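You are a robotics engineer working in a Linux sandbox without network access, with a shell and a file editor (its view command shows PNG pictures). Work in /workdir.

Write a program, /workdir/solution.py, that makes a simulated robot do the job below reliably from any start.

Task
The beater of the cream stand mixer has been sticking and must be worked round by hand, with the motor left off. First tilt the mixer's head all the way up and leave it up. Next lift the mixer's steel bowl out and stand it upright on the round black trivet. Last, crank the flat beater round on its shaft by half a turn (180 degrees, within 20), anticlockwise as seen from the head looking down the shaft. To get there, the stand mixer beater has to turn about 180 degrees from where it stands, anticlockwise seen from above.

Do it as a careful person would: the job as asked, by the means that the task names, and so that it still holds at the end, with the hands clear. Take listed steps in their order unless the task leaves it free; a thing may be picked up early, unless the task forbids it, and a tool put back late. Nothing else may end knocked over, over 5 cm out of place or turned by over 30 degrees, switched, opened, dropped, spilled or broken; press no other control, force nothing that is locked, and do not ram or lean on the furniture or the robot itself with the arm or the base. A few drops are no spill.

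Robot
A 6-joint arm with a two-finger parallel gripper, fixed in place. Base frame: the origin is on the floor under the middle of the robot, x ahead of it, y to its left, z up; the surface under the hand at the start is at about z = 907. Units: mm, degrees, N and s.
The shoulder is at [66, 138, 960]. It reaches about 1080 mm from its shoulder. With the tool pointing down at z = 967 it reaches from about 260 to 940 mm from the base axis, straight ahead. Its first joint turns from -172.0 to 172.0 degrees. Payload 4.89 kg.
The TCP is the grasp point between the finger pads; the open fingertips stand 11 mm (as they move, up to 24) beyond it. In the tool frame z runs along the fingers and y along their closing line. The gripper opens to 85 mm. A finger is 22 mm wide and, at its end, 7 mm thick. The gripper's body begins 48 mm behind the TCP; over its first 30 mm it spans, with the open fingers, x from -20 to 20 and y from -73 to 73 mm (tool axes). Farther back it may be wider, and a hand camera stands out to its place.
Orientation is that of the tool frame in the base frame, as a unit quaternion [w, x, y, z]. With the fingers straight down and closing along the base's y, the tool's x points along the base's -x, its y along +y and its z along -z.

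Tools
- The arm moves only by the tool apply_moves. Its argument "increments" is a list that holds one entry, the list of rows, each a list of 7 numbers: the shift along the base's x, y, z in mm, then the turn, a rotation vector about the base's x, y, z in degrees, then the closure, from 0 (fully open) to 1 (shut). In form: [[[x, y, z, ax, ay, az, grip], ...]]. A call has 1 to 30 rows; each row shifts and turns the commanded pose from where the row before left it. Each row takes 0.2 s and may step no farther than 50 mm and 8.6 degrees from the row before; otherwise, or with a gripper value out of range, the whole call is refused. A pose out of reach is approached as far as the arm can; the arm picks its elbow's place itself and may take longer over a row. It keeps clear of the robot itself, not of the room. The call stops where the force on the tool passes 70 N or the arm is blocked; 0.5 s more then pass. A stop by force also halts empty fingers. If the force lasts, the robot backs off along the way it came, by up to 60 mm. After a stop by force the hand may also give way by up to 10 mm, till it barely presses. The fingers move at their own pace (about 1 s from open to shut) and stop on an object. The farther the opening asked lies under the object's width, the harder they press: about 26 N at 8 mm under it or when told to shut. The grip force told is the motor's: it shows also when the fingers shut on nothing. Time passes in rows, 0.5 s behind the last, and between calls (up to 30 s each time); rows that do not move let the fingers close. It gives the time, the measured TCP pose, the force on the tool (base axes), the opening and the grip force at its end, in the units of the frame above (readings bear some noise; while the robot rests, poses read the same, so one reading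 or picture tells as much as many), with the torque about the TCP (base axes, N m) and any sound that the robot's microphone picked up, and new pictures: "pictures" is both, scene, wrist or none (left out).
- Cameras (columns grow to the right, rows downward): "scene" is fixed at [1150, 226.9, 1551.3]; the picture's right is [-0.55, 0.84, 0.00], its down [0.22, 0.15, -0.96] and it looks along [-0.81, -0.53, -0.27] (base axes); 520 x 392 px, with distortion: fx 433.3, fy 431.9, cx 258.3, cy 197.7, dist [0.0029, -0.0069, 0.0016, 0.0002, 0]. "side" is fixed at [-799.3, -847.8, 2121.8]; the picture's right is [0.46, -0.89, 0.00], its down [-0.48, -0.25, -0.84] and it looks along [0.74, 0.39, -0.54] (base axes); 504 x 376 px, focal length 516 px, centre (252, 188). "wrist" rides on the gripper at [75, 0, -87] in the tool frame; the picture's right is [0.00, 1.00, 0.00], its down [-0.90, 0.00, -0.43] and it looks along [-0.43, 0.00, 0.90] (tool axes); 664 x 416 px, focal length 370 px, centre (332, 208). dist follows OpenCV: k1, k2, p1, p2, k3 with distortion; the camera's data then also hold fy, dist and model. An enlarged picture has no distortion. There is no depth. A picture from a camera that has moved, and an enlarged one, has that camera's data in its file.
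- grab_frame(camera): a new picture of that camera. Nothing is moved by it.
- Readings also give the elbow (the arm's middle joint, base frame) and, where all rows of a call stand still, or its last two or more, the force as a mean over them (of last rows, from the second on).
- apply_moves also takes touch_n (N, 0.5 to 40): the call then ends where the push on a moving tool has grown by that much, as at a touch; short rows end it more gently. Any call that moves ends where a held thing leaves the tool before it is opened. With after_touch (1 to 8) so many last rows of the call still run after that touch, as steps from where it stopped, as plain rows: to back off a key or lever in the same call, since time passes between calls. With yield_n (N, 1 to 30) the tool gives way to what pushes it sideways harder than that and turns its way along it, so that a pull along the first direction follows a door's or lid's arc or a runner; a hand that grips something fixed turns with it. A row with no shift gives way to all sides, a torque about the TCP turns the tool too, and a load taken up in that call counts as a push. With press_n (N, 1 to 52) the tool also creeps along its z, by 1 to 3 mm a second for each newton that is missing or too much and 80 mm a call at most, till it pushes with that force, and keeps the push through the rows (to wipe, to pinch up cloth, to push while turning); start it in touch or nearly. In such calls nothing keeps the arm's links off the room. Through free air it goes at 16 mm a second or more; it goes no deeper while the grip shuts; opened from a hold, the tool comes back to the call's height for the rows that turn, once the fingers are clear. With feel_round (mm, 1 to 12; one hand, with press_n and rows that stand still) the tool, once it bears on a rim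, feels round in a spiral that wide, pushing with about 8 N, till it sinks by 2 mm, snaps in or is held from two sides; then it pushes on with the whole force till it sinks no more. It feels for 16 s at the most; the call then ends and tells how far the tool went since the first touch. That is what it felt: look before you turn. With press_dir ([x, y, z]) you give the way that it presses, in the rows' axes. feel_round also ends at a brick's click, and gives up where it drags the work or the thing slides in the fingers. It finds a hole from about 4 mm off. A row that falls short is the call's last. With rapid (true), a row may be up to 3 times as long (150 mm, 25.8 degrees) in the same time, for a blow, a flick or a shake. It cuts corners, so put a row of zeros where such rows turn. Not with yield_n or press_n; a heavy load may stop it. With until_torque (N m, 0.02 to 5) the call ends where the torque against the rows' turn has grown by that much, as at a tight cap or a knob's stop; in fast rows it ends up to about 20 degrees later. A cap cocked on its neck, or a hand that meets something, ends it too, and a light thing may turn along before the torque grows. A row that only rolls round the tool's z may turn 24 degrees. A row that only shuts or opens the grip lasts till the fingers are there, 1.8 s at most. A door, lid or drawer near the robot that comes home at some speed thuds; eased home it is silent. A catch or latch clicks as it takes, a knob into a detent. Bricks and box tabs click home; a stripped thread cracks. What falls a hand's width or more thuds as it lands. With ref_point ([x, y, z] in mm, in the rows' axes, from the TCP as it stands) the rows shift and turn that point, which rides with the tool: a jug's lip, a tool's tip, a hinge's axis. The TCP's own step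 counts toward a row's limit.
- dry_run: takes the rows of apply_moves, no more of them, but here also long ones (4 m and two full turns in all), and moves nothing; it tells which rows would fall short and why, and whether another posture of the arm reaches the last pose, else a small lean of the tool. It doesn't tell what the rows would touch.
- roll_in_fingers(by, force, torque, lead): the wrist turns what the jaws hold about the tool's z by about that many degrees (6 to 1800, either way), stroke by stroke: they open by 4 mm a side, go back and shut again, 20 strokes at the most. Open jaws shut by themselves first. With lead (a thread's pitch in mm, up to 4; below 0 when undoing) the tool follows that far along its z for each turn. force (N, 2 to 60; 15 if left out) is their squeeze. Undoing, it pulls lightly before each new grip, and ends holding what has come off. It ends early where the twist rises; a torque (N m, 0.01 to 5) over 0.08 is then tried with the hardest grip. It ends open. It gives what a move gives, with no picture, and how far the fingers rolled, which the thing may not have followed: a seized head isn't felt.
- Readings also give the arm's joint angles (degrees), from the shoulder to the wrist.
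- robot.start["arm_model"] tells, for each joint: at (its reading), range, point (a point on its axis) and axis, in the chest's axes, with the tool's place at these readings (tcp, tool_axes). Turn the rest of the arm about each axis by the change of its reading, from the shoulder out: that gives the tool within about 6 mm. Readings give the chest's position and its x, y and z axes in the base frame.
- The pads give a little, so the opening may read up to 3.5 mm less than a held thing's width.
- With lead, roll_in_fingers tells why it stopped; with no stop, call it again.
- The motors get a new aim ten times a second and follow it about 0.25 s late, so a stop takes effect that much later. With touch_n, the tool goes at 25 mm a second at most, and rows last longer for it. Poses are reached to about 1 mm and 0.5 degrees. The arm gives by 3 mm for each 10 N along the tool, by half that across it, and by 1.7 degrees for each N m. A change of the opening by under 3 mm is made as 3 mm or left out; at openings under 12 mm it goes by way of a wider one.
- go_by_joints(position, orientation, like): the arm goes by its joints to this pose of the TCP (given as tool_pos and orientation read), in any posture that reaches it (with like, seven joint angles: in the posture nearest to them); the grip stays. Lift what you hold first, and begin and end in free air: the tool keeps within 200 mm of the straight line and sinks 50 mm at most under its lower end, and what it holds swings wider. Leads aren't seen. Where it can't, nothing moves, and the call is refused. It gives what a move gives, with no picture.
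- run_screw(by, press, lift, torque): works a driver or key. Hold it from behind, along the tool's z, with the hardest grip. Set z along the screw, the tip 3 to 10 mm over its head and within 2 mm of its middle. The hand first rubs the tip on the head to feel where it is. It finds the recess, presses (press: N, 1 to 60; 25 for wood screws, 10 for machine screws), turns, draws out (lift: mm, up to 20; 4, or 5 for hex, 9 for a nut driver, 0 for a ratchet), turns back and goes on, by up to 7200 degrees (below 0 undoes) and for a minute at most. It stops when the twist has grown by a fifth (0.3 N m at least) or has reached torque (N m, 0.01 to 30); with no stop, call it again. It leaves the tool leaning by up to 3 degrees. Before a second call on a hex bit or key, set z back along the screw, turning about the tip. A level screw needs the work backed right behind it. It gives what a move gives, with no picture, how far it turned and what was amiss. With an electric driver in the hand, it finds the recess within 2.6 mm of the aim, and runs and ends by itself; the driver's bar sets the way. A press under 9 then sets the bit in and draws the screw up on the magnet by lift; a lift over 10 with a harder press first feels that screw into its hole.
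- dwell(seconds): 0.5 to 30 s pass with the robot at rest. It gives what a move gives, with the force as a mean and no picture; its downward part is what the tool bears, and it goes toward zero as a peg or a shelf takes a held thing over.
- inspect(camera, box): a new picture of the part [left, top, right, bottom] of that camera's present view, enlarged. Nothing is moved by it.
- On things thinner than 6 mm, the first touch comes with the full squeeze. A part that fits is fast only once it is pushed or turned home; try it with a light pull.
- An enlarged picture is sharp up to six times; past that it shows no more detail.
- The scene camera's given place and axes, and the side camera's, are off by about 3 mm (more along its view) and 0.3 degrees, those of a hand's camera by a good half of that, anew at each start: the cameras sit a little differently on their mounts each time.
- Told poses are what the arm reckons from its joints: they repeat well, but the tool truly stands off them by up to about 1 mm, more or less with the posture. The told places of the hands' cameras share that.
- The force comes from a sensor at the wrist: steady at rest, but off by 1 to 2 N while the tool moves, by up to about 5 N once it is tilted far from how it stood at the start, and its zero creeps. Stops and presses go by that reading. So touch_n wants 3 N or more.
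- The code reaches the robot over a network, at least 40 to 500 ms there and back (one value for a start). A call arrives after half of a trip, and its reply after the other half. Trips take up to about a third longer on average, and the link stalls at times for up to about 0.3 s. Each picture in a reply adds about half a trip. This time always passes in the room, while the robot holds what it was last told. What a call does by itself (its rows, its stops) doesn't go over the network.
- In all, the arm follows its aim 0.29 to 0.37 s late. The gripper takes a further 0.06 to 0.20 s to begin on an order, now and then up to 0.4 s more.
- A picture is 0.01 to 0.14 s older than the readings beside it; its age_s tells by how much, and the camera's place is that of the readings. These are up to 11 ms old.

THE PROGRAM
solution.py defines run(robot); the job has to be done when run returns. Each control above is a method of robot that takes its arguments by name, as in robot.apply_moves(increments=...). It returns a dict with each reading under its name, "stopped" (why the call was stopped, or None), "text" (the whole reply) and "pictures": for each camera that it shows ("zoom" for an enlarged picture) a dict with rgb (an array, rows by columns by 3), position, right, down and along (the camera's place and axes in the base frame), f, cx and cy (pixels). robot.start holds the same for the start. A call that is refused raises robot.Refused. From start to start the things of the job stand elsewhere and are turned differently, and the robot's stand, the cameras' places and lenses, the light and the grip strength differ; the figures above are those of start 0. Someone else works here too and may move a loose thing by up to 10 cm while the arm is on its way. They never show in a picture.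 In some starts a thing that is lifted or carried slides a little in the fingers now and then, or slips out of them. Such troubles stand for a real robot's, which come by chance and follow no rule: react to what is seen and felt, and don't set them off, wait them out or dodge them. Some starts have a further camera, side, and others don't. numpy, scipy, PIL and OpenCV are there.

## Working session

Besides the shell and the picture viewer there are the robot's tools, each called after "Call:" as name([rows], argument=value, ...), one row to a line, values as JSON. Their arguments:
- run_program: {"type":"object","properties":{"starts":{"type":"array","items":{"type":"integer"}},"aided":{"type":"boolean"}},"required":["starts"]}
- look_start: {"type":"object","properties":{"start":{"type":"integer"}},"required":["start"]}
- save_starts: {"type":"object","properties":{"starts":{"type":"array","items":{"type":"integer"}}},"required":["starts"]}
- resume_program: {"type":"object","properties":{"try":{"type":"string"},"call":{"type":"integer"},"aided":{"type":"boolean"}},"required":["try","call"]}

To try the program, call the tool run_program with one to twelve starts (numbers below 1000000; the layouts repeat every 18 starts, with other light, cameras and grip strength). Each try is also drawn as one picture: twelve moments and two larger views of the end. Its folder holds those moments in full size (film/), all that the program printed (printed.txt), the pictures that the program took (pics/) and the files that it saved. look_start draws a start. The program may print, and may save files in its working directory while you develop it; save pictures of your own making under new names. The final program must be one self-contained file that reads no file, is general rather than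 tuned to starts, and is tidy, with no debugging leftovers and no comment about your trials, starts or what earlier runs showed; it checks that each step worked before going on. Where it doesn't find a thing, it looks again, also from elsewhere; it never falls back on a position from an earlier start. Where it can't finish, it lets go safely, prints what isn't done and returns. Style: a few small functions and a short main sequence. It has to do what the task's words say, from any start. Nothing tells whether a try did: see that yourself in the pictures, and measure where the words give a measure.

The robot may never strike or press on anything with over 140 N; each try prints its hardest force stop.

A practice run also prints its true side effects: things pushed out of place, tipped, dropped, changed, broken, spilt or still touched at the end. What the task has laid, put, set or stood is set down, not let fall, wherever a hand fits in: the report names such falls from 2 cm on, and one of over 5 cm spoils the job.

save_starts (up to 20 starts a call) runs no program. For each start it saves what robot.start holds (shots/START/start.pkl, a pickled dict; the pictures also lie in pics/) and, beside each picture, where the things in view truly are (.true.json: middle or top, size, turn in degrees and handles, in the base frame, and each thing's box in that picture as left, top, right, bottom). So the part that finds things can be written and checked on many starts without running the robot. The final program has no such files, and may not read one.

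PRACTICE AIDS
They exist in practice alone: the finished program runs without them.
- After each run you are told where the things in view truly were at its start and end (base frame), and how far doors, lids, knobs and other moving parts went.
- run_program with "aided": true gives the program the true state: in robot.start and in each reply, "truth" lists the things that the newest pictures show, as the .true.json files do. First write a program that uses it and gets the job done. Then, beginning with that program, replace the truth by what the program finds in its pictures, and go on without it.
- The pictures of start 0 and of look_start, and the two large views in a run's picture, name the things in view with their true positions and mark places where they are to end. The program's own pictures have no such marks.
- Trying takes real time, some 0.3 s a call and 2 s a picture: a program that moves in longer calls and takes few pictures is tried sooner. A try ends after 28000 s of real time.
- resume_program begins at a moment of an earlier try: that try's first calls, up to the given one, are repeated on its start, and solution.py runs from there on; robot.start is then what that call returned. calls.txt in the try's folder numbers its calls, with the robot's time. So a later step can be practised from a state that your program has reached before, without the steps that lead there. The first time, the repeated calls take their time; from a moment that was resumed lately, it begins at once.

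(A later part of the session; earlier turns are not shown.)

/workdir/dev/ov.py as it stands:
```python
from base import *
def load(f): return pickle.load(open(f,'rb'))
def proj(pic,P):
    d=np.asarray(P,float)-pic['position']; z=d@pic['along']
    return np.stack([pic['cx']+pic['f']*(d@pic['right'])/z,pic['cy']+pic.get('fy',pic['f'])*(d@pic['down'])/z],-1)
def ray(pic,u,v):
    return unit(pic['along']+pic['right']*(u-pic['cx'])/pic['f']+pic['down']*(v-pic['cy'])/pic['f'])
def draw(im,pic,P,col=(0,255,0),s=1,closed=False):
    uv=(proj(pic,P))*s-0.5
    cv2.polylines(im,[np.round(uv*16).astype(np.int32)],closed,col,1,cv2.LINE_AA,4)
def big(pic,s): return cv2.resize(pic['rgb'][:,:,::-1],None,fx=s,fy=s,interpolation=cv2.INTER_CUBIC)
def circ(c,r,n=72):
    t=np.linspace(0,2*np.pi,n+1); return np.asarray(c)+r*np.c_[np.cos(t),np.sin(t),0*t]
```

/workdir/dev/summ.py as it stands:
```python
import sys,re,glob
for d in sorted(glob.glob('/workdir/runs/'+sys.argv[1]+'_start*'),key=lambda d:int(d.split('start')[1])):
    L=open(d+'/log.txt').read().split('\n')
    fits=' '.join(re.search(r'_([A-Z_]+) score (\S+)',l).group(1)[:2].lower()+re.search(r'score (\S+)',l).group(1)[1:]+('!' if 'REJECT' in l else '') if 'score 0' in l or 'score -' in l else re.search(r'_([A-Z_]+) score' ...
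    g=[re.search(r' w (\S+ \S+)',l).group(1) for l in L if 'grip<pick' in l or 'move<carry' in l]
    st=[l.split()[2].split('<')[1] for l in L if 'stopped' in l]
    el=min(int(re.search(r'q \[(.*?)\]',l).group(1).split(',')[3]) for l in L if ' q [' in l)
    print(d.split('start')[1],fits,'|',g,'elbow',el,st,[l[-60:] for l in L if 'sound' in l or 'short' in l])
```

```bash
cd /workdir; python3 dev/summ.py 015; for s in 1000; do echo; tail -n +22 runs/015_start$s/log.txt | cut -c1-230; done; for s in 1002 1008; do echo; tail -n 4 runs/015_start$s/log.txt | cut -c1-330; done; echo;  sed -n 22,34p runs/015_start1005/log.txt | cut -c1-230
```

```text
1000 he.85 he.89 ha.83 be.82 tr.92 ri.85 ri.95 tr.29! tr.34! tr.38! tr.37! tr.28! tr.32! | ['8.5 21.2', '5.3 19.2'] elbow 24 ['swing_head', 'release_bowl'] ["ould meet the robot's body; short by 9.0 mm and 0.0 degrees)"]
1001 he.88 he.89 ha.85 be.93 tr.86 ri.88 ri.85 tr1 be.47 be.54 be.47 be.54 be.32 be.53 be.47 be.50 be.49 | ['6.3 38.9', '6.3 39.7'] elbow 18 ['swing_head', 'release_bowl'] []
1002 he.85 he.89 ha.87 be.95 tr1 ri.87 ri.75 tr.92 | ['6.4 36.4', '6.4 36.2'] elbow 34 ['swing_head', 'release_bowl'] ["uld meet the robot's body; short by 14.0 mm and 7.0 degrees)", "uld meet the robot's body; short by 22.0 mm and 7.0 degrees)"]
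1003 he.83 he.89 ha.82 be.90 tr.94 ri.91 ri1 tr.88 be.46 be.53 be.41 be.52 be.34 be.54 be.40 be.52 be.46 | ['7.9 43.5', '7.9 43.8'] elbow 38 ['swing_head', 'release_bowl'] []
1004 he.84 he.89 ha.84 be.92 tr.89 ri.93 ri.98 tr.77 be.45 be.53 be.39 be.52 be.38 be.56 be.39 be.53 be.45 | ['6.9 26.7', '6.9 26.3'] elbow 38 ['swing_head', 'release_bowl'] []
1005 he.00! he.77 he.89 ha.85 be.91 tr1 ri.90 ri.95 tr.96 be.48 be.57 be.47 be.55 be.36 be.52 be.47 be.57 be.48 | ['6.9 36.9', '3.3 33.1'] elbow 24 ['swing_head', 'release_bowl'] ["uld meet the robot's body; short by 34.0 mm and 6.0 degrees)"]
1006 he.85 he.90 ha.86 be.90 tr.92 ri.88 ri.99 tr.76 be.45 be.57 be.46 be.50 be.39 be.54 be.45 be.57 be.43 | ['6.2 30.4', '5.5 29.0'] elbow 13 ['swing_head', 'release_bowl'] []
1007 he.87 he.89 ha.86 be.96 tr1 ri.88 ri.91 tr.86 be.46 be.59 be.50 be.57 be.35 be.53 be.46 be.58 be.51 | ['5.1 23.3', '5.5 24.4'] elbow 28 ['swing_head', 'release_bowl'] []
1008 he.86 he.90 ha.82 be.89 tr1 ri.92 ri.77 tr.76 | ['7.7 25.1', '8.8 25.3'] elbow 38 ['swing_head', 'release_bowl'] ["ould meet the robot's body; short by 8.0 mm and 4.0 degrees)", "uld meet the robot's body; short by 21.0 mm and 6.0 degrees)"]
1009 he.82 he.90 ha.85 be.93 tr1 ri.89 ri.97 tr.97 be.48 be.60 be.47 be.52 be.40 be.55 be.47 be.59 be.47 | ['7.5 20.5', '8.5 21.3'] elbow 35 ['swing_head', 'release_bowl'] []
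1010 he.83 he.89 ha.85 be.89 tr.98 ri.89 ri.96 tr.86 be.48 be.56 be.44 be.53 be.32 be.55 be.44 be.56 be.47 | ['7.2 27.6', '7.2 27.8'] elbow 21 ['swing_head', 'release_bowl'] []
1011 he.86 he.89 ha.84 be.88 tr.80 ri.90 ri.72 tr.81 be.47 be.55 be.45 be.50 be.41 be.55 be.46 be.56 be.46 | ['5.7 36.1', '6.0 36.4'] elbow 29 ['swing_head', 'release_bowl'] ["ould meet the robot's body; short by 4.0 mm and 2.0 degrees)"]

23 47 move<go<pick_bowl p [600, -273, 1125] F [0.7, -0.7, 0.5] T [0.03, 0.1, 0.07] w 32.4 0.1 q [-52, 27, 0, 61, 53, 59, 31]  
24 50 move<pick_bowl<move_bowl p [608, -227, 1080] F [0.7, -0.4, 0.0] T [0.02, 0.1, 0.09] w 32.4 0.1 q [-49, 24, 0, 73, 63, 56, 33]  
25 52 grip<pick_bowl<move_bowl p [608, -226, 1081] F [-0.3, 0.9, 0.5] T [-0.08, 0.32, 0.13] w 8.5 21.2 q [-49, 24, 0, 73, 63, 57, 34]  
26 55 move<pick_bowl<move_bowl p [598, -226, 1099] F [0.7, -0.1, -4.8] T [0.07, 0.5, 0.08] w 9.7 20.6 q [-50, 22, 0, 72, 60, 57, 33]  
27 59 move<carry_bowl<move_bowl p [435, -375, 1086] F [1.7, 0.2, 0.0] T [0.17, 0.71, 0.14] w 5.3 19.2 q [-74, 16, 0, 83, 62, 59, 31]  
28 61 move<release_bowl<move_bowl p [434, -376, 1074] F [1.1, -1.3, 0.3] T [-0.01, 0.24, 0.1] w 3.2 16.6 q [-75, 16, 0, 85, 65, 58, 31] stopped in row 5: the force on the tool changed by as much as was aske 
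29 62 grip<release_bowl<move_bowl p [434, -376, 1074] F [1.2, -0.5, 1.7] T [-0.01, 0.11, 0.09] w 32.0 0.7 q [-75, 16, 0, 85, 64, 58, 30]  
30 65 move<release_bowl<move_bowl p [384, -386, 1178] F [0.8, 0.0, 0.3] T [-0.01, 0.12, 0.08] w 32.0 0.0 q [-80, 14, 0, 72, 47, 61, 26]  
31 68 move<look_down<look_over p [443, -349, 1350] F [0.1, 0.0, -0.5] T [-0.02, -0.02, -0.01] w 85.1 0.0 q [-59, -1, 0, 65, 77, 86, -16]  
   FIT f07_RIM score 0.95  at [ 536.5 -390.9 1075. ] off [  9.7 -31.3  -1.6] yaw -0.0 head 136.5
   FIT f08_TRIVET_FRONT score 0.29 REJECT at [ 531.6 -412.6  926.7] off [-10.   19.9   0. ] yaw -0.0 head 140.6
34 70 move<look_down<look_over p [435, -344, 1337] F [0.2, 0.1, -0.4] T [-0.03, 0.02, 0.0] w 85.1 0.0 q [-59, 2, 0, 60, 68, 88, -16]  
   FIT f09_TRIVET score 0.34 REJECT at [ 522.5 -422.1  926.7] off [-1.4 -1.2  0. ] yaw -0.0 head 136.5
36 73 move<look_down<look_over p [362, -431, 1336] F [0.2, 0.8, 0.2] T [-0.12, 0.02, -0.01] w 85.1 0.1 q [-70, 5, 0, 56, 67, 89, -16]  
   FIT f10_TRIVET score 0.38 REJECT at [ 521.8 -422.9  926.7] off [   4.1 -138.6    0. ] yaw -0.0 head 136.5
38 75 move<look_down<look_over p [232, -293, 1336] F [-0.3, -0.4, 0.2] T [0.06, -0.04, 0.02] w 85.1 0.2 q [-85, -20, 0, 78, 63, 87, -25]  out of reach, approached as far as the arm can: row 5 (row 5: the arm would meet the robot's
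   FIT f11_TRIVET score 0.37 REJECT at [ 519.5 -420.9  926.7] off [-192.8 -138.5    0. ] yaw -0.0 head 136.5
40 78 move<look_down<look_over p [408, -48, 1336] F [-0.4, -0.6, -0.3] T [0.07, -0.07, 0.01] w 85.1 0.1 q [-32, -18, 0, 77, 64, 88, -24]  
   FIT f12_TRIVET score 0.28 REJECT at [834.2  39.1 926.7] off [-154.8 -288.8    0. ] yaw -0.0 head 136.5
42 82 move<look_down<look_over p [714, 36, 1337] F [-0.4, 0.0, 0.0] T [-0.02, -0.06, 0.0] w 85.1 0.0 q [-9, 29, 0, 24, 58, 89, -12]  
   FIT f13_TRIVET score 0.32 REJECT at [849.2  35.7 926.7] off [-18.1  -6.7   0. ] yaw -0.0 head 136.5

31 58 move<look_down<look_over p [197, -298, 1195] F [-0.2, 2.6, -0.1] T [-0.29, -0.09, -0.16] w 84.8 0.1 q [-104, -11, 0, 91, 46, 73, 8]  out of reach, approached as far as the arm can: row 3 (row 3: the arm would meet the robot's body; short by 14.0 mm and 7.0 degrees)
   FIT f07_RIM score 0.75  at [ 314.7 -370.9 1084.1] off [-3.5 -1.6  1.6] yaw 0.0 head 130.4
   FIT f08_TRIVET_FRONT score 0.92  at [ 308.8 -370.   932.5] off [4.1 4.4 0. ] yaw 0.0 head 124.5
34 60 move<go<flip_wrist p [197, -298, 1195] F [-0.3, 2.7, 0.0] T [-0.31, -0.07, -0.18] w 84.8 0.1 q [-104, -11, 0, 91, 46, 73, 8]  out of reach, approached as far as the arm can: row 1 (row 1: the arm would meet the robot's body; short by 22.0 mm and 7.0 degrees)

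31 60 move<look_down<look_over p [199, -320, 1196] F [3.7, 2.1, -0.2] T [-0.24, 0.42, 0.14] w 85.0 0.0 q [-103, -9, 0, 90, 48, 73, 8]  out of reach, approached as far as the arm can: row 3 (row 3: the arm would meet the robot's body; short by 8.0 mm and 4.0 degrees)
   FIT f07_RIM score 0.77  at [ 309.5 -391.7 1070. ] off [ 2.5 -4.9 -1.1] yaw -0.0 head 128.1
   FIT f08_TRIVET_FRONT score 0.76  at [ 309.5 -391.2  921.1] off [ 0.4 -0.3  0. ] yaw 0.0 head 122.5
34 61 move<go<flip_wrist p [200, -319, 1197] F [3.7, 2.3, 0.0] T [-0.3, 0.42, 0.12] w 85.0 0.0 q [-102, -9, 0, 89, 48, 73, 8]  out of reach, approached as far as the arm can: row 1 (row 1: the arm would meet the robot's body; short by 21.0 mm and 6.0 degrees)

23 37 move<look_down<look_over p [601, -251, 1347] F [-1.0, 0.4, -0.6] T [-0.08, -0.16, 0.0] w 85.1 0.0 q [-39, 10, 0, 52, 76, 87, -14]  
   FIT f07_RIM score 0.90  at [ 698.8 -295.7 1096.9] off [-2.  -0.9 21.8] yaw 0.0 head 133.0
25 41 move<go<pick_bowl p [591, -325, 1127] F [-0.6, 0.5, 1.0] T [-0.18, -0.03, -0.12] w 31.7 0.1 q [-56, 29, 0, 58, 52, 58, 32]  
26 44 move<pick_bowl<move_bowl p [602, -279, 1081] F [0.2, 0.1, 1.0] T [-0.13, 0.05, 0.0] w 31.7 0.0 q [-53, 26, 0, 70, 63, 56, 35]  
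27 46 grip<pick_bowl<move_bowl p [602, -279, 1081] F [-1.1, 1.1, 1.3] T [-0.21, 0.27, -0.04] w 6.9 36.9 q [-53, 26, 0, 70, 62, 56, 35]  
28 48 move<pick_bowl<move_bowl p [593, -277, 1098] F [0.5, 0.0, -4.7] T [-0.02, 0.6, 0.01] w 7.3 36.9 q [-54, 25, 0, 68, 59, 57, 34]  
29 53 move<carry_bowl<move_bowl p [275, -335, 1085] F [0.2, 1.4, 0.7] T [0.14, 0.58, -0.11] w 3.3 33.1 q [-95, -1, 0, 101, 61, 64, 23]  
30 54 move<release_bowl<move_bowl p [275, -336, 1076] F [1.3, 0.1, 0.3] T [-0.07, 0.1, -0.08] w 2.6 32.8 q [-95, -1, 0, 103, 62, 63, 22] stopped in row 5: the force on the tool changed by as much as was aske 
31 57 grip<release_bowl<move_bowl p [275, -334, 1075] F [0.0, 0.6, 0.4] T [-0.07, 0.04, -0.08] w 32.0 0.0 q [-95, -1, 0, 103, 62, 63, 22]  
32 58 move<release_bowl<move_bowl p [225, -333, 1180] F [-0.3, 1.1, 0.9] T [-0.16, 0.03, -0.14] w 32.0 0.1 q [-101, -3, 0, 89, 44, 67, 17]  
33 62 move<look_down<look_over p [287, -310, 1348] F [-0.5, 1.2, -0.5] T [-0.17, -0.1, -0.01] w 84.8 0.0 q [-78, -19, 0, 78, 72, 84, -23]  
   FIT f08_RIM score 0.95  at [ 365.3 -390.7 1075.2] off [ -5.4 -14.4   0.2] yaw 0.0 head 133.0
   FIT f09_TRIVET_FRONT score 0.96  at [ 351.6 -396.   925.1] off [ 4.3 14.1  0. ] yaw 0.0 head 128.0
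```

```bash
cd /workdir; cat dev/sol.py; echo ------; cat dev/dbg.py; cat dev/summ.py
```

```text
"""Tilt the stand mixer's head up, stand its bowl on the trivet, crank the beater by half a turn.

Things are found by fitting their known outlines to the edges in the cameras' pictures.
Lengths are in mm and angles in degrees. The mixer's frame lies on the beater's shaft, level with
the hinge, with x towards the handle and z up. The head's frame is the same, tilted with the head.
"""
import cv2
import numpy as np
from numpy.linalg import norm
from scipy.spatial.transform import Rotation

UP = np.array([0.0, 0.0, 1.0])
ROBOT_AXIS = np.array([60.0, 0.0, 0.0])
ROUGH_COUNTER = 907
CAMERA_IN_TOOL, CAMERA_TILT = np.array([75.0, 0.0, -87.0]), 25.5

HINGE, HINGE_HEIGHT, HEAD_TRAVEL = (-205, 0, 0), 231, 50
TRIVET_TOP, SEAT, BOWL_HEIGHT = -214, -192, 150


class Unfinished(Exception):
    """A step can't be completed."""


# Geometry

def unit(vector):
    return np.asarray(vector, float) / norm(vector)


def towards_robot(point):
    return unit((ROBOT_AXIS - point) * (1, 1, 0))


def rotation(axis, angle):
    return Rotation.from_rotvec(unit(axis) * angle, degrees=True).as_matrix()


def heading(vector):
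    return np.degrees(np.arctan2(vector[1], vector[0]))


def fold(angle):
    """The angle from -90 to 90 at which the flat beater looks the same."""
    return (angle + 90) % 180 - 90


class Frame:
    """A place and an orientation, given by its z axis and the side on which its x axis lies."""

    def __init__(self, origin, z, x):
        self.origin, self.z = np.asarray(origin, float), unit(z)
        self.y = unit(np.cross(z, x))
        self.x = np.cross(self.y, self.z)
        self.axes = np.column_stack([self.x, self.y, self.z])

    def at(self, x, y, z):
        return self.origin + self.axes @ (x, y, z)

    def moved(self, shift):
        return Frame(self.origin + shift, self.z, self.x)

    def turned(self, axis, angle, about=None):
        about = self.origin if about is None else about
        turn = rotation(axis, angle)
        return Frame(about + turn @ (self.origin - about), turn @ self.z, turn @ self.x)


def tilted(frame, mixer, angle):
    """The frame carried along with the head as it tilts up by that angle."""
    return frame.turned(mixer.y, -angle, mixer.at(*HINGE))


# Shapes

def outline(corners, radius=0.0, shade=0, step=6.0):
    """Edge samples of a line or rod: point, tangent, sideways offset, sign of the change in light."""
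    samples, corners = [], np.array(corners, float)
    for a, b in zip(corners[:-1], corners[1:]):
        count = max(1, round(norm(b - a) / step))
        for point in a + np.outer(np.arange(count) + 0.5, b - a) / count:
            for side in (1, -1) if radius else (1,):
                samples.append([*point, *unit(b - a), side * radius, side * shade])
    return np.array(samples, np.float32)


def arc(radius, half_angle=180):
    angles = np.radians(np.arange(-half_angle, half_angle + 1, 5))
    return [(radius * np.cos(a), radius * np.sin(a), 0) for a in angles]


def vent(x):
    slot = outline([(x, -38, 113.5), (x, 38, 113.5)], 1.7, 1, step=25)
    ends = [outline([(x + 2 * s, 40.5 * s, 113.5), (x - 2 * s, 40.5 * s, 113.5)], 0, -1) for s in (1, -1)]
    return np.vstack([slot, *ends])


def wing(side):
    corners = [(4, -62), (38.7, -66), (48.9, -72), (53.7, -84), (50.4, -133), (45, -143.3), (4, -176.5)]
    return outline([(0, side * y, z) for y, z in corners], 4.8)


HANDLE = outline([(x, y, 56) for x, y in [(69, -34), (88, -34), (93, -32), (95, -27),
                                          (95, 27), (93, 32), (88, 34), (69, 34)]], 5, 1, step=5)
HEAD = np.vstack([HANDLE] + [vent(-205.5 + 14.3 * k) for k in range(6)])
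BEATER = np.vstack([wing(1), wing(-1), outline([(0, 0, -72), (0, 0, -164)], 4.2)])
RIM = outline(arc(97.7))
TRIVET = outline(arc(90), 0, -1)
TRIVET_FRONT = outline(arc(90, 60), 0, -1)


# Vision

def gradients(picture, blur):
    """Brightness gradients, scaled so that any clear edge has about unit strength."""
    light = cv2.GaussianBlur(np.log(picture["rgb"].mean(axis=2, dtype=np.float32) + 12), (0, 0), blur)
    slope = np.dstack([cv2.Sobel(light, -1, 1, 0), cv2.Sobel(light, -1, 0, 1)]) * blur / 8
    energy = cv2.GaussianBlur((slope ** 2).sum(axis=2), (0, 0), 1.5 * blur)
    return slope / np.sqrt(1.6 * energy + 0.02 ** 2)[..., None]


def camera_axes(picture):
    return np.array([picture["right"], picture["down"], picture["along"]])


def sample(picture, image, x, y, depth):
    """The image's values at points given in the camera's axes."""
    scale = picture["f"] / np.maximum(depth, 1)
    u, v = picture["cx"] - 0.5 + x * scale, picture["cy"] - 0.5 + y * scale
    return cv2.remap(image, u.astype(np.float32), v.astype(np.float32), cv2.INTER_LINEAR)


def match(picture, slope, shape, frame, poses):
    """How well the shape's edges agree with the picture's, for each pose (x, y, z, yaw) in the frame."""
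    camera = camera_axes(picture)
    turn = np.float32(camera @ frame.axes @ Rotation.from_euler("z", poses[:, 3:], degrees=True).as_matrix())
    shift = np.float32((frame.origin + poses[:, :3] @ frame.axes.T - picture["position"]) @ camera.T)
    x, y, z = (turn @ shape[:, :3].T + shift[..., None]).transpose(1, 0, 2)
    tx, ty, tz = (turn @ shape[:, 3:6].T).transpose(1, 0, 2)
    nx, ny = ty - tz * y / z, tz * x / z - tx
    length = np.hypot(nx, ny) + 1e-6
    nx, ny, offset, sign = nx / length, ny / length, shape[:, 6], shape[:, 7]
    seen = sample(picture, slope, x + nx * offset, y + ny * offset, z)
    across = seen[..., 0] * nx + seen[..., 1] * ny
    agreement = across * np.where(sign == 0, across, sign * np.abs(across))
    return (agreement * np.minimum(length, 1)).mean(axis=1)


def fit(picture, shape, near, span, least, tries=30000):
    """The shape's frame within span (x, y, z, yaw) of near; None if it matches by less than least."""
    random, span = np.random.default_rng(0), np.array(span, float)
    poses = random.uniform(-span, span, (tries, 4))
    for blur, keep, spread in ((3, 200, 4), (2, 100, 2.5), (1.4, 40, 1.5), (1, 20, 0.8), (1, 10, 0.3), (1, 1, 0)):
        slope = gradients(picture, blur)
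        scores = np.concatenate([match(picture, slope, shape, near, poses[k:k + 2000])
                                 for k in range(0, len(poses), 2000)])
        poses = np.repeat(poses[np.argsort(-scores)[:keep]], 4000 // keep, axis=0)
        poses = np.clip(poses + random.normal(0, spread, poses.shape) * (1, 1, 1, 0.5), -span, span)
    if scores.max() < least:
        return None
    return Frame(near.at(*poses[0, :3]), near.z, near.x).turned(near.z, poses[0, 3])


def likely_mixers(picture):
    """The three places within reach that look most like a cream head on a dark column."""
    colour = np.log(cv2.GaussianBlur(np.float32(picture["rgb"]), (0, 0), 2) + 10)
    cream = colour[..., :2].mean(axis=2) - colour[..., 2] + 0.12 * colour.mean(axis=2)
    cream = np.clip(cream - np.median(cream), -0.2, 0.35)
    places = np.array([(x, y, ROUGH_COUNTER + HINGE_HEIGHT) for x in range(-300, 1100, 15)
                       for y in range(-1100, 1100, 15) if 450 < np.hypot(x, y) < 1100], float)
    axes = Rotation.from_euler("z", heading((ROBOT_AXIS - places).T)[:, None], degrees=True).as_matrix()
    head = [(x, y, z) for x in range(-130, 121, 50) for y in (-35, 35) for z in (20, 85)]
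    column = [(x, y, z) for x in (-130, -90) for y in (-20, 20) for z in (-60, -100, -140)]
    around = [(x, y, z) for x in (-130, -30, 70) for y, z in ((0, 200), (-140, 110), (140, 110))]
    head, column, around = (
        sample(picture, cream, *(camera_axes(picture) @ (axes @ np.transpose(part)
                                 + (places - picture["position"])[..., None])).transpose(1, 0, 2))
        for part in (head, column, around + [(240, 0, 60), (-240, 0, 60)]))
    scores = head.mean(axis=1) - head.std(axis=1) - (column.mean(axis=1) + around.mean(axis=1)) / 2
    for _ in range(3):
        best = places[scores.argmax()]
        scores[norm(places - best, axis=1) < 200] = -np.inf
        yield best


# The arm

class Arm:
    def __init__(self, robot):
        self.robot, self.reading, self.closure = robot, robot.start, 0.0
        self.carrying = False

    @property
    def pose(self):
        w, x, y, z = self.reading["orientation"]
        axes = Rotation.from_quat([x, y, z, w]).as_matrix()
        return Frame(self.reading["tool_pos"], axes[:, 2], axes[:, 0])

    def holds(self, thinnest, thickest):
        return thinnest < self.reading["gripper_width"] < thickest

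    def move(self, *poses, step=40, **guards):
        """Pass through the poses in straight lines, and tell whether the last one was reached."""
        rows, last = [], self.pose
        for pose in poses:
            shift = pose.origin - last.origin
            swing = Rotation.from_matrix(pose.axes @ last.axes.T).as_rotvec(degrees=True)
            count = int(max(norm(shift) / step, norm(swing) / 7)) + 1
            rows += [[*(shift / count).tolist(), *(swing / count).tolist(), self.closure]] * count
            last = pose
        for k in range(0, len(rows), 30):
            self.reading = self.robot.apply_moves(increments=[rows[k:k + 30]], **guards)
            if self.reading["stopped"]:
                return False
        return norm(self.pose.origin - last.origin) < 8

    def go(self, *poses):
        if not self.move(*poses):
            raise Unfinished("the arm fell short of a pose: " + str(self.reading["stopped"] or "out of reach"))

    def grip(self, opening):
        self.closure = 1 - opening / 85
        self.reading = self.robot.apply_moves(increments=[[[0, 0, 0, 0, 0, 0, self.closure]]])

    def back_off(self, distance):
        self.move(self.pose.moved(-distance * self.pose.z))

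    def picture(self, camera="wrist"):
        return self.robot.grab_frame(camera=camera)["pictures"][camera]

    def look_down(self, target, eye):
        """A picture from eye, with the target in the part that the open fingers leave free."""
        sight = Frame(eye, target - eye, -UP)
        tool = sight.turned(sight.y, CAMERA_TILT - 9)
        self.closure = 0.0
        self.move(tool.moved(-tool.axes @ CAMERA_IN_TOOL))
        if self.reading["stopped"]:
            raise Unfinished("the arm was stopped: " + self.reading["stopped"])
        return self.picture()


# Step 1: the head

def find_mixer(arm):
    """Look where the room's camera suggests, then all round the robot; then look from straight ahead."""
    level = ROUGH_COUNTER + HINGE_HEIGHT
    if arm.pose.origin[2] < level + 280:
        arm.go(Frame(arm.pose.origin * (0.85, 0.85, 0) + (level + 300) * UP, arm.pose.z, arm.pose.x))
    sweep = [rotation(UP, bearing) @ (750, 0, level) for bearing in (0, -25, -50, -75, -35, 0, 25, 50, 75)]
    for place in [*likely_mixers(arm.picture("scene")), *sweep]:
        guess = Frame(place + 75 * towards_robot(place), UP, towards_robot(place))
        picture = arm.look_down(guess.at(0, 0, 60), guess.at(255, 0, 350))
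        mixer = fit(picture, HEAD, guess, (150, 150, 25, 45), 0.4, tries=300000)
        if mixer:
            picture = arm.look_down(mixer.at(0, 0, 60), mixer.at(265, 0, 330))
            mixer = fit(picture, HEAD, mixer, (110, 110, 10, 20), 0.5, tries=100000)
        if mixer:
            return mixer
    raise Unfinished("the mixer was not found")


def swing_head(arm, mixer):
    """Take the handle, if it is still where it was seen, and lead it up to the hinge's stop."""
    grasp = Frame(mixer.at(102, 0, 56), -mixer.x, mixer.y)
    above = grasp.turned(mixer.y, -30).moved(115 * mixer.x + 135 * UP)
    arm.go(above)
    if not fit(arm.picture(), HANDLE, mixer, (7, 7, 4, 0), 0.4, tries=4000):
        return False
    arm.closure = 0.5
    arm.go(grasp.moved(90 * mixer.x), grasp.moved(30 * mixer.x))
    arm.move(grasp, step=15, touch_n=8)
    arm.grip(0)
    held = arm.holds(6, 15)
    if held:
        arm.grip(17)
        arm.move(*[tilted(grasp, mixer, angle) for angle in range(3, HEAD_TRAVEL - 3, 3)])
        arm.move(*[tilted(grasp, mixer, HEAD_TRAVEL + angle) for angle in range(-4, 6)], touch_n=8)
    arm.grip(47)
    arm.back_off(75)
    if not held:
        arm.go(above)
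    return held


def raise_head(arm):
    """Returns the mixer's frame, and the beater's as it stands under the raised head."""
    for _ in range(4):
        mixer = find_mixer(arm)
        if swing_head(arm, mixer):
            head = tilted(mixer, mixer, HEAD_TRAVEL)
            for height in (-10, -60):
                arm.go(Frame(head.at(185, 0, height), -head.x, head.y))
                beater = fit(arm.picture(), BEATER, head, (10, 10, 10, 90), 0.45)
                if beater:
                    return mixer, beater
            arm.go(Frame(mixer.at(200, 0, 300), -head.x, head.y))
    raise Unfinished("the head would not stay up")


# Step 2: the bowl

def look_over(arm, mixer, spot):
    eye = spot + 200 * towards_robot(spot) + (mixer.origin[2] + 275 - spot[2]) * UP
    return arm.look_down(spot, eye)


def search(arm, mixer, shape, spots, span):
    """The middle of a round thing, looked for at one spot after another."""
    for spot in spots:
        found = fit(look_over(arm, mixer, spot), shape, Frame(spot, UP, mixer.x), span, 0.5, tries=60000)
        if found:
            return found.origin
    return None


def find_trivet(arm, mixer, near):
    spots = [near] + [mixer.at(x, y, TRIVET_TOP) for x, y in ((0, 400), (200, 400), (250, 0), (100, -290))]
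    trivet = search(arm, mixer, TRIVET, spots, (300, 300, 0, 0))
    if trivet is None:
        raise Unfinished("the trivet was not found")
    return trivet


def find_bowl(arm, mixer, near):
    """The middle of the rim; the bowl may stand on the counter, the trivet or the mixer."""
    near = near + (mixer.origin[2] + TRIVET_TOP + BOWL_HEIGHT - near[2]) * UP
    spots = [near + 90 * side for side in (0 * UP, mixer.y, mixer.x, -mixer.y)]
    bowl = search(arm, mixer, RIM, spots, (150, 150, 35, 0))
    if bowl is None:
        raise Unfinished("the bowl was not found standing upright")
    return bowl


def pick_bowl(arm, bowl):
    """Pinch the rim with the hand leaning along it, so that the hand fits under the beater."""
    rim = Frame(bowl, UP, rotation(UP, 15) @ towards_robot(bowl))
    grasp = Frame(rim.at(98, 0, -16), -UP, -rim.y).turned(rim.x, -46).turned(rim.y, 4)
    arm.closure = 1 - 32 / 85
    outside = grasp.moved(50 * rim.x + 60 * UP - 70 * grasp.z)
    arm.go(outside, grasp.moved(-65 * grasp.z))
    arm.move(grasp, step=15, touch_n=6)
    if norm(arm.pose.origin - grasp.origin) < 10:
        arm.grip(0)
        if arm.holds(2, 12):
            arm.move(grasp.moved(8 * UP), grasp.moved(18 * UP + 10 * rim.x), step=5)
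            arm.carrying = arm.holds(2, 12) and not arm.reading["stopped"]
    return grasp


def carry_bowl(arm, bowl, grasp, trivet):
    """Swing the bowl, low over the counter, to just above the trivet."""
    swing = heading(towards_robot(trivet)) - heading(towards_robot(bowl))
    over = grasp.turned(UP, (swing + 180) % 360 - 180, bowl).moved(trivet + (BOWL_HEIGHT + 25) * UP - bowl)
    arm.move(over, step=20)
    arm.carrying = arm.holds(2, 12)


def release_bowl(arm):
    """Lower a carried bowl until it stands; then open and draw the fingers out."""
    if arm.carrying:
        arm.move(arm.pose.moved(-80 * UP), step=5, touch_n=9)
        arm.carrying = False
    arm.grip(32)
    clear = arm.pose.moved(-65 * arm.pose.z)
    arm.move(clear, clear.moved(60 * UP + 40 * towards_robot(clear.origin)))


def on_trivet(arm, mixer, bowl):
    """Whether the rim is at the right height and the trivet's edge shows squarely under the bowl."""
    under = Frame(bowl + (mixer.origin[2] + TRIVET_TOP - bowl[2]) * UP, UP, towards_robot(bowl))
    if abs(bowl[2] - under.origin[2] - BOWL_HEIGHT) > 12:
        return False
    return fit(arm.picture(), TRIVET_FRONT, under, (20, 20, 0, 0), 0.4, tries=4000) is not None


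def move_bowl(arm, mixer):
    bowl, trivet = mixer.at(0, 0, SEAT + BOWL_HEIGHT), mixer.at(100, 290, TRIVET_TOP)
    arm.go(Frame(mixer.at(150, 60, 300), -UP, mixer.x).turned(mixer.y, 20))
    for _ in range(5):
        trivet = find_trivet(arm, mixer, trivet)
        bowl = find_bowl(arm, mixer, bowl)
        grasp = pick_bowl(arm, bowl)
        from_hand = grasp.axes.T @ (bowl - grasp.origin)
        if arm.carrying:
            carry_bowl(arm, bowl, grasp, trivet)
        bowl = arm.pose.at(*from_hand)
        release_bowl(arm)
        bowl = find_bowl(arm, mixer, bowl)
        if on_trivet(arm, mixer, bowl):
            return
    raise Unfinished("the bowl does not stand on the trivet")


# Step 3: the beater

def flip_wrist(arm, mixer):
    """Put the wrist above the hand, so that the fingers can point up along the shaft."""
    joints = [heading(-towards_robot(mixer.origin)) - 15, 0, 0, 110, 20, -100, 0]
    front = Frame(mixer.at(155, 0, 130), -mixer.x, UP)
    x, y, z, w = Rotation.from_matrix(front.axes).as_quat().tolist()
    arm.closure = 0.0
    arm.go(Frame(mixer.at(265, 100, 180), -UP, mixer.x))
    arm.reading = arm.robot.go_by_joints(position=front.origin.tolist(), orientation=[w, x, y, z],
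                                         like=[float(joint) for joint in joints])
    arm.go(front)
    return front


def on_shaft(head, depth, roll, lean):
    """The hand on the shaft's line. It leans so that the wrist stays above the counter and the bowl."""
    return Frame(head.at(0, 0, -depth), head.z, head.x).turned(head.z, roll).turned(head.y, -lean)


def blade_angle(head, beater):
    return heading(head.axes.T @ beater.x)


def sight_beater(arm, head, expected):
    """The head's frame, set on the shaft as seen, and the blade's angle nearest to the expected one.

    The camera looks from both sides, so that the errors of its mount cancel.
    """
    rolls = (-90, 0, 90) if arm.pose.x @ head.y < 0 else (90, 0, -90)
    views = {}
    for roll in rolls:
        arm.go(on_shaft(head, 240, roll, 22))
        views[roll] = fit(arm.picture(), BEATER, head, (8, 8, 8, 90), 0.2)
    angles = [fold(blade_angle(head, view) - expected) for view in views.values() if view]
    if len(angles) < 2:
        raise Unfinished("the beater was not found under the raised head")
    if views[-90] and views[90]:
        head = Frame((views[-90].origin + views[90].origin) / 2, head.z, head.x)
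    return head, expected + np.median(angles)


def stroke(arm, head, angle, turn):
    """Pinch the blade's tip, which stands at that angle, and roll it round the shaft."""
    roll = fold(angle + 90 + turn / 2) - turn / 2
    arm.go(on_shaft(head, 240, roll / 2, 22), on_shaft(head, 240, roll, 22))
    if arm.move(on_shaft(head, 200, roll, 12), on_shaft(head, 160, roll, 3), step=15, touch_n=8):
        arm.grip(0)
        if arm.holds(4, 14):
            arm.move(*[on_shaft(head, 160, roll + turn * k / 15, 3) for k in range(1, 16)])
            roll += turn
        arm.grip(85)
    arm.go(on_shaft(head, 200, roll, 12), on_shaft(head, 240, roll, 22))


def crank_beater(arm, mixer, beater):
    head = tilted(mixer, mixer, HEAD_TRAVEL)
    expected = blade_angle(head, beater)
    goal = expected + 180
    front = flip_wrist(arm, mixer)
    for _ in range(6):
        shaft, angle = sight_beater(arm, head, expected)
        if abs(goal - angle) < 8:
            arm.go(on_shaft(head, 240, 0, 22), front)
            return
        turn = np.clip(goal - angle, -95, 95)
        stroke(arm, shaft, angle, turn)
        expected = angle + turn / 2
    raise Unfinished(f"the beater stands {goal - angle:.0f} degrees from half a turn")


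def let_go(arm):
    if arm.carrying:
        release_bowl(arm)
    elif arm.holds(0, 40):
        arm.grip(45)
        arm.back_off(60)


def run(robot):
    arm = Arm(robot)
    left = ["tilt the head up", "stand the bowl on the trivet", "crank the beater"]
    try:
        mixer, beater = raise_head(arm)
        left.pop(0)
        move_bowl(arm, mixer)
        left.pop(0)
        crank_beater(arm, mixer, beater)
        print("Done: the head is up, the bowl is on the trivet and the beater has made half a turn.")
    except (Unfinished, robot.Refused) as trouble:
        let_go(arm)
        print(f"Not done: {', '.join(left)} ({trouble}).")
------


# ---- development only
import pickle as _pk, sys as _sys
_S = dict(n=0, best=0, log=None, arm=None, truth={})
_names = lambda shape: [k for k in ("HANDLE","HEAD","BEATER","RIM","TRIVET","TRIVET_FRONT") if globals().get(k) is shape][0]
_match, _fit, _run, _init = match, fit, run, Arm.__init__
def _w(*a):
    _S['log'].write(' '.join(str(x) for x in a) + '\n'); _S['log'].flush()
def match(*a):
    s = _match(*a)
    if a[1] is not _S.get('slope'): _S['best'] = -9; _S['slope'] = a[1]
    _S['best'] = max(_S['best'], s.max()); return s
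def fit(picture, shape, near, span, least, **k):
    r = _fit(picture, shape, near, span, -9, **k); _S['n'] += 1; name = f"f{_S['n']:02d}_{_names(shape)}"
    _w('   FIT', name, 'score %.2f' % _S['best'], '' if _S['best'] >= least else 'REJECT', 'at', r.origin.round(1), 'off', (near.axes.T @ (r.origin - near.origin)).round(1), 'yaw %.1f' % heading(near.axes.T @ r.x), 'head %.1f' % heading(r.x))
    _pk.dump(dict(pic=picture, shape=shape, near=(near.origin, near.axes), got=(r.origin, r.axes), span=span, score=_S['best'], truth=dict(_S['truth'])), open(name + '.pkl', 'wb'))
    return r if _S['best'] >= least else None
class _Spy:
    def __init__(s, r): s.r = r; s.start = r.start; s.Refused = r.Refused; s.n = 0
    def __getattr__(s, name):
        def call(**k):
            out = getattr(s.r, name)(**k); s.n += 1
            fr = _sys._getframe(1); who = []
            while fr and fr.f_code.co_name != 'run': who.append(fr.f_code.co_name); fr = fr.f_back
            if 'tool_pos' in out and name != 'grab_frame':
                _w(s.n, '%.0f' % out['time_s'], '<'.join(who[:3]), 'p', np.round(out['tool_pos']).astype(int).tolist(), 'F', out['wrist_force'], 'T', out['ft_torque'], 'w', out['gripper_width'], out['finger_force'], 'q', np.round(out['joint angles']).astype(int).tolist(), (out['stopped'] or '')[:70], ' '.join(l for l in out['text'].split('\n') if 'sound' in l or 'short' in l or 'reach' in l)[:200])
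            for t in out.get('truth') or []:
                old = _S['truth'].get(t['name'], {}); _S['truth'][t['name']] = t
                if t['name'] in ('stand mixer head', 'mixer bowl', 'trivet', 'stand mixer beater') and (t != old if t['name'] != 'trivet' else t.get('centre', t.get('top'))[:2] != old.get('centre', old.get('top', [0]))[:2]):
                    _w('      TRUE', t['name'], t.get('centre', t.get('top')), t.get('now', t.get('tilt')), t.get('yaw', ''))
            return out
        return call
def run(robot):
    _S['log'] = open('log.txt', 'w'); _S['n'] = 0; _S['truth'] = {}
    _run(_Spy(robot))
import sys,re,glob
for d in sorted(glob.glob('/workdir/runs/'+sys.argv[1]+'_start*'),key=lambda d:int(d.split('start')[1])):
    L=open(d+'/log.txt').read().split('\n')
    fits=' '.join(re.search(r'_([A-Z_]+) score (\S+)',l).group(1)[:2].lower()+re.search(r'score (\S+)',l).group(1)[1:]+('!' if 'REJECT' in l else '') if 'score 0' in l or 'score -' in l else re.search(r'_([A-Z_]+) score',l).group(1)[:2].lower()+'1' for l in L if 'FIT' in l)
    g=[re.search(r' w (\S+ \S+)',l).group(1) for l in L if 'grip<pick' in l or 'move<carry' in l]
    st=[l.split()[2].split('<')[1] for l in L if 'stopped' in l]
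    el=min(int(re.search(r'q \[(.*?)\]',l).group(1).split(',')[3]) for l in L if ' q [' in l)
    print(d.split('start')[1],fits,'|',g,'elbow',el,st,[l[-60:] for l in L if 'sound' in l or 'short' in l])
```

```bash
cd /workdir; ls runs | tail -20; cat runs/015_start1002/log.txt | cut -c1-260; cat dev/ds.py dev/mont.py
```

```text
011_start2
011_start3
011_start4
011_start6
011_start7
011_start8
011_start9
014_start2
015_start1000
015_start1001
015_start1002
015_start1003
015_start1004
015_start1005
015_start1006
015_start1007
015_start1008
015_start1009
015_start1010
015_start1011
2 3 move<look_down<find_mixer p [462, -293, 1440] F [1.8, 1.5, -0.3] T [-0.19, 0.22, -0.16] w 85.1 0.1 q [-56, -4, 0, 57, 76, 81, -18]  
   FIT f01_HEAD score 0.85  at [ 624.3 -344.6 1146.1] off [-11.  -52.9   8.1] yaw -13.6 head 130.4
4 5 move<look_down<find_mixer p [523, -224, 1434] F [1.9, 1.1, -1.6] T [-0.2, 0.18, -0.19] w 85.1 0.1 q [-38, -3, 0, 60, 84, 96, 10]  
   FIT f02_HEAD score 0.89  at [ 623.6 -344.2 1146.5] off [0.7 0.3 0.4] yaw -0.0 head 130.4
6 9 move<go<swing_head p [483, -179, 1338] F [3.0, 2.8, -1.8] T [-0.28, 0.04, -0.59] w 85.1 0.1 q [-32, -26, 0, 112, 144, 106, -81]  
   FIT f03_HANDLE score 0.87  at [ 621.1 -344.8 1147.2] off [1.2 2.3 0.7] yaw 0.0 head 130.4
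8 12 move<go<swing_head p [538, -244, 1202] F [3.9, 6.2, -2.4] T [-0.11, -0.28, -1.06] w 42.2 0.1 q [-35, 3, 0, 133, 225, 105, -90]  
9 14 move<swing_head<raise_head p [558, -266, 1203] F [4.8, 5.5, -2.6] T [-0.15, -0.33, -1.08] w 42.2 0.1 q [-36, 7, 0, 129, 226, 104, -90]  
10 15 grip<swing_head<raise_head p [558, -266, 1204] F [4.1, 6.0, 0.1] T [-0.13, -0.36, -1.01] w 10.9 36.9 q [-36, 7, 0, 129, 226, 104, -90]  
11 16 grip<swing_head<raise_head p [558, -266, 1203] F [3.9, 5.9, -2.8] T [-0.17, -0.34, -1.0] w 17.3 0.2 q [-36, 7, 0, 129, 226, 104, -90]  
12 20 move<swing_head<raise_head p [641, -365, 1402] F [1.5, 5.4, -7.4] T [-0.35, 0.15, -0.47] w 17.9 2.7 q [-41, 9, 0, 63, 116, 96, -84]  
13 22 move<swing_head<raise_head p [659, -386, 1421] F [0.8, 5.0, -3.5] T [-0.31, 0.18, -0.33] w 17.9 1.5 q [-42, 18, 0, 44, 100, 95, -84] stopped in row 8: the force on the tool changed by as much as was aske 
14 24 grip<swing_head<raise_head p [659, -386, 1421] F [2.5, 1.9, -1.9] T [-0.31, 0.14, -0.33] w 47.7 0.2 q [-42, 18, 0, 43, 99, 95, -84]  
15 25 move<back_off<swing_head p [629, -350, 1481] F [2.8, 2.4, -1.4] T [-0.32, 0.24, -0.39] w 47.7 0.1 q [-41, 17, 0, 34, 89, 95, -83]  
16 26 move<go<raise_head p [588, -304, 1438] F [2.9, 2.7, -1.7] T [-0.36, 0.23, -0.44] w 47.7 0.0 q [-40, 2, 0, 61, 104, 96, -83]  
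   FIT f04_BEATER score 0.95  at [ 668.3 -400.2 1303.8] off [ 1.2  2.2 -1.1] yaw -0.6 head 129.5
18 30 move<go<move_bowl p [481, -269, 1447] F [2.2, 1.2, -0.6] T [-0.16, 0.27, -0.16] w 47.7 0.0 q [-48, 1, 0, 48, 69, 90, 1]  
19 32 move<look_down<look_over p [276, -356, 1343] F [0.5, 0.2, 0.6] T [-0.03, 0.07, -0.03] w 85.1 0.0 q [-79, -10, 0, 70, 66, 88, -20]  
   FIT f05_TRIVET score 1.10  at [ 309.7 -368.6  932.5] off [ 84.6 -35.    0. ] yaw 0.0 head 130.4
21 35 move<look_down<look_over p [533, -289, 1355] F [0.5, 0.5, -0.3] T [-0.07, 0.05, -0.06] w 85.1 0.1 q [-47, 4, 0, 58, 76, 86, -15]  
   FIT f06_RIM score 0.87  at [ 623.2 -344.  1104.7] off [ 0.4  0.2 22.2] yaw 0.0 head 130.4
23 39 move<go<pick_bowl p [513, -360, 1133] F [-1.6, 2.4, 1.0] T [-0.33, -0.2, -0.19] w 31.7 0.1 q [-65, 23, 0, 65, 52, 59, 29]  
24 42 move<pick_bowl<move_bowl p [529, -316, 1089] F [-1.1, 2.0, 1.3] T [-0.31, -0.14, -0.14] w 31.7 0.0 q [-62, 20, 0, 77, 62, 58, 32]  
25 45 grip<pick_bowl<move_bowl p [530, -316, 1089] F [-0.8, 1.9, 0.6] T [-0.05, 0.39, -0.09] w 6.4 36.4 q [-62, 20, 0, 76, 62, 58, 33]  
26 47 move<pick_bowl<move_bowl p [518, -314, 1107] F [-0.8, 2.6, -5.0] T [-0.12, 0.41, -0.14] w 6.4 36.9 q [-63, 18, 0, 77, 60, 57, 32]  
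27 51 move<carry_bowl<move_bowl p [237, -306, 1093] F [-0.4, 4.0, -6.0] T [0.04, 0.29, -0.31] w 6.4 36.2 q [-101, -7, 0, 105, 57, 66, 19]  
28 53 move<release_bowl<move_bowl p [237, -306, 1064] F [-0.6, 3.2, -4.9] T [-0.02, 0.12, -0.32] w 6.4 36.8 q [-101, -7, 0, 109, 62, 66, 18] stopped in row 9: the force on the tool changed by as much as was aske 
29 54 grip<release_bowl<move_bowl p [236, -306, 1064] F [-0.1, 3.7, 1.4] T [-0.39, -0.1, -0.27] w 32.0 0.1 q [-101, -7, 0, 109, 62, 66, 19]  
30 57 move<release_bowl<move_bowl p [189, -302, 1168] F [-0.2, 3.9, -0.7] T [-0.33, -0.14, -0.29] w 32.0 0.0 q [-108, -8, 0, 95, 44, 71, 14]  
31 58 move<look_down<look_over p [197, -298, 1195] F [-0.2, 2.6, -0.1] T [-0.29, -0.09, -0.16] w 84.8 0.1 q [-104, -11, 0, 91, 46, 73, 8]  out of reach, approached as far as the arm can: row 3 (row 3: the arm would meet the robot's body; short by 14.0 mm and 7
   FIT f07_RIM score 0.75  at [ 314.7 -370.9 1084.1] off [-3.5 -1.6  1.6] yaw 0.0 head 130.4
   FIT f08_TRIVET_FRONT score 0.92  at [ 308.8 -370.   932.5] off [4.1 4.4 0. ] yaw 0.0 head 124.5
34 60 move<go<flip_wrist p [197, -298, 1195] F [-0.3, 2.7, 0.0] T [-0.31, -0.07, -0.18] w 84.8 0.1 q [-104, -11, 0, 91, 46, 73, 8]  out of reach, approached as far as the arm can: row 1 (row 1: the arm would meet the robot's body; short by 22.0 mm and 7.0 degr
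from ov import *
import glob,os
RUNS=['../runs/010_start0','../runs/010_start5']+[f'../runs/011_start{i}' for i in (1,2,3,4,6,7,8,9)]
def mixer(run):
    d=load(run+'/v2.pkl'); return truth_frame(list(d['truth'].values()))[1:]
def rect(pic,O,A,B,a,b,s=3):
    X,Y=np.meshgrid(np.arange(a[0],a[1],1/s),np.arange(b[0],b[1],1/s))
    uv=proj(pic,O+X[...,None]*A+Y[...,None]*B).astype(np.float32)-0.5
    im=cv2.remap(pic['rgb'][:,:,::-1],uv[...,0],uv[...,1],cv2.INTER_CUBIC)
    for x in range(int(np.ceil(a[0]/20))*20,a[1],20):
        cv2.line(im,(int((x-a[0])*s),0),(int((x-a[0])*s),8),(0,255,0)); cv2.putText(im,str(x),(int((x-a[0])*s)-8,20),0,0.33,(0,255,0))
    for y in range(int(np.ceil(b[0]/20))*20,b[1],20):
        cv2.line(im,(0,int((y-b[0])*s)),(8,int((y-b[0])*s)),(0,255,0)); cv2.putText(im,str(y),(10,int((y-b[0])*s)+4),0,0.33,(0,255,0))
    return im
def show(pic,model,origin,axes,yaw=0,s=3,crop=True,pad=25):
    im=big(pic,s); A=axes@rot(UP,yaw)
    P=origin+model[:,:3]@A.T; T=model[:,3:6]@A.T
    uv=proj(pic,P); d=proj(pic,P+T)-uv; d/=np.linalg.norm(d,axis=1)[:,None]; n=np.c_[d[:,1],-d[:,0]]
    z=(P-pic['position'])@pic['along']; e=uv+n*(model[:,6]*pic['f']/z)[:,None]
    for q in e: cv2.circle(im,tuple(np.round((q*s-0.5)*16).astype(int)),20,(0,255,0),-1,cv2.LINE_AA,4)
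    if crop:
        lo=np.maximum((e.min(0)-pad)*s,0).astype(int); hi=np.maximum(((e.max(0)+pad)*s).astype(int),lo+10); im=im[lo[1]:hi[1],lo[0]:hi[0]]
    return im if im.size else np.zeros((10,10,3),np.uint8)
STARTS=sorted(int(os.path.basename(d)) for d in glob.glob('../shots/*'))
def start(s):
    st=load(f'../shots/{s}/start.pkl'); t=[]
    for fn in sorted(glob.glob(f'../shots/{s}/pics/*.true.json')):
        j=json.load(open(fn)); t+= j['things'] if isinstance(j,dict) else j
    return (st,)+truth_frame(t)
def tv(d):
    t=d['truth']['trivet']; return np.array(t['centre'],float) if 'centre' in t else np.array(t['top'])-UP*9
def rim(d):
    b=d['truth']['mixer bowl']; yw=np.radians(b['yaw']); return np.array(b['centre'],float)-18.5*np.array([np.cos(yw),np.sin(yw),0])+UP*75
import sys,cv2,numpy as np
def mont(files,cols=2,out='/workdir/t.png',w=664,h=416):
    ims=[]
    for f in files:
        im=cv2.imread(f) if isinstance(f,str) else f
        s=min(w/im.shape[1],h/im.shape[0]); im=cv2.resize(im,None,fx=s,fy=s,interpolation=cv2.INTER_AREA if s<1 else cv2.INTER_LINEAR)
        c=np.zeros((h,w,3),np.uint8); c[:im.shape[0],:im.shape[1]]=im[:h,:w]
        if isinstance(f,str): cv2.putText(c,f[-28:],(4,14),0,0.45,(0,255,255),1)
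        ims.append(c)
    while len(ims)%cols: ims.append(ims[0]*0)
    cv2.imwrite(out,np.vstack([np.hstack(ims[i:i+cols]) for i in range(0,len(ims),cols)]))
if __name__=='__main__':
    c=int(sys.argv[1]); w=664 if c<=2 else 1600//c
    mont(sys.argv[2:],c,w=w,h=w*416//664)
```

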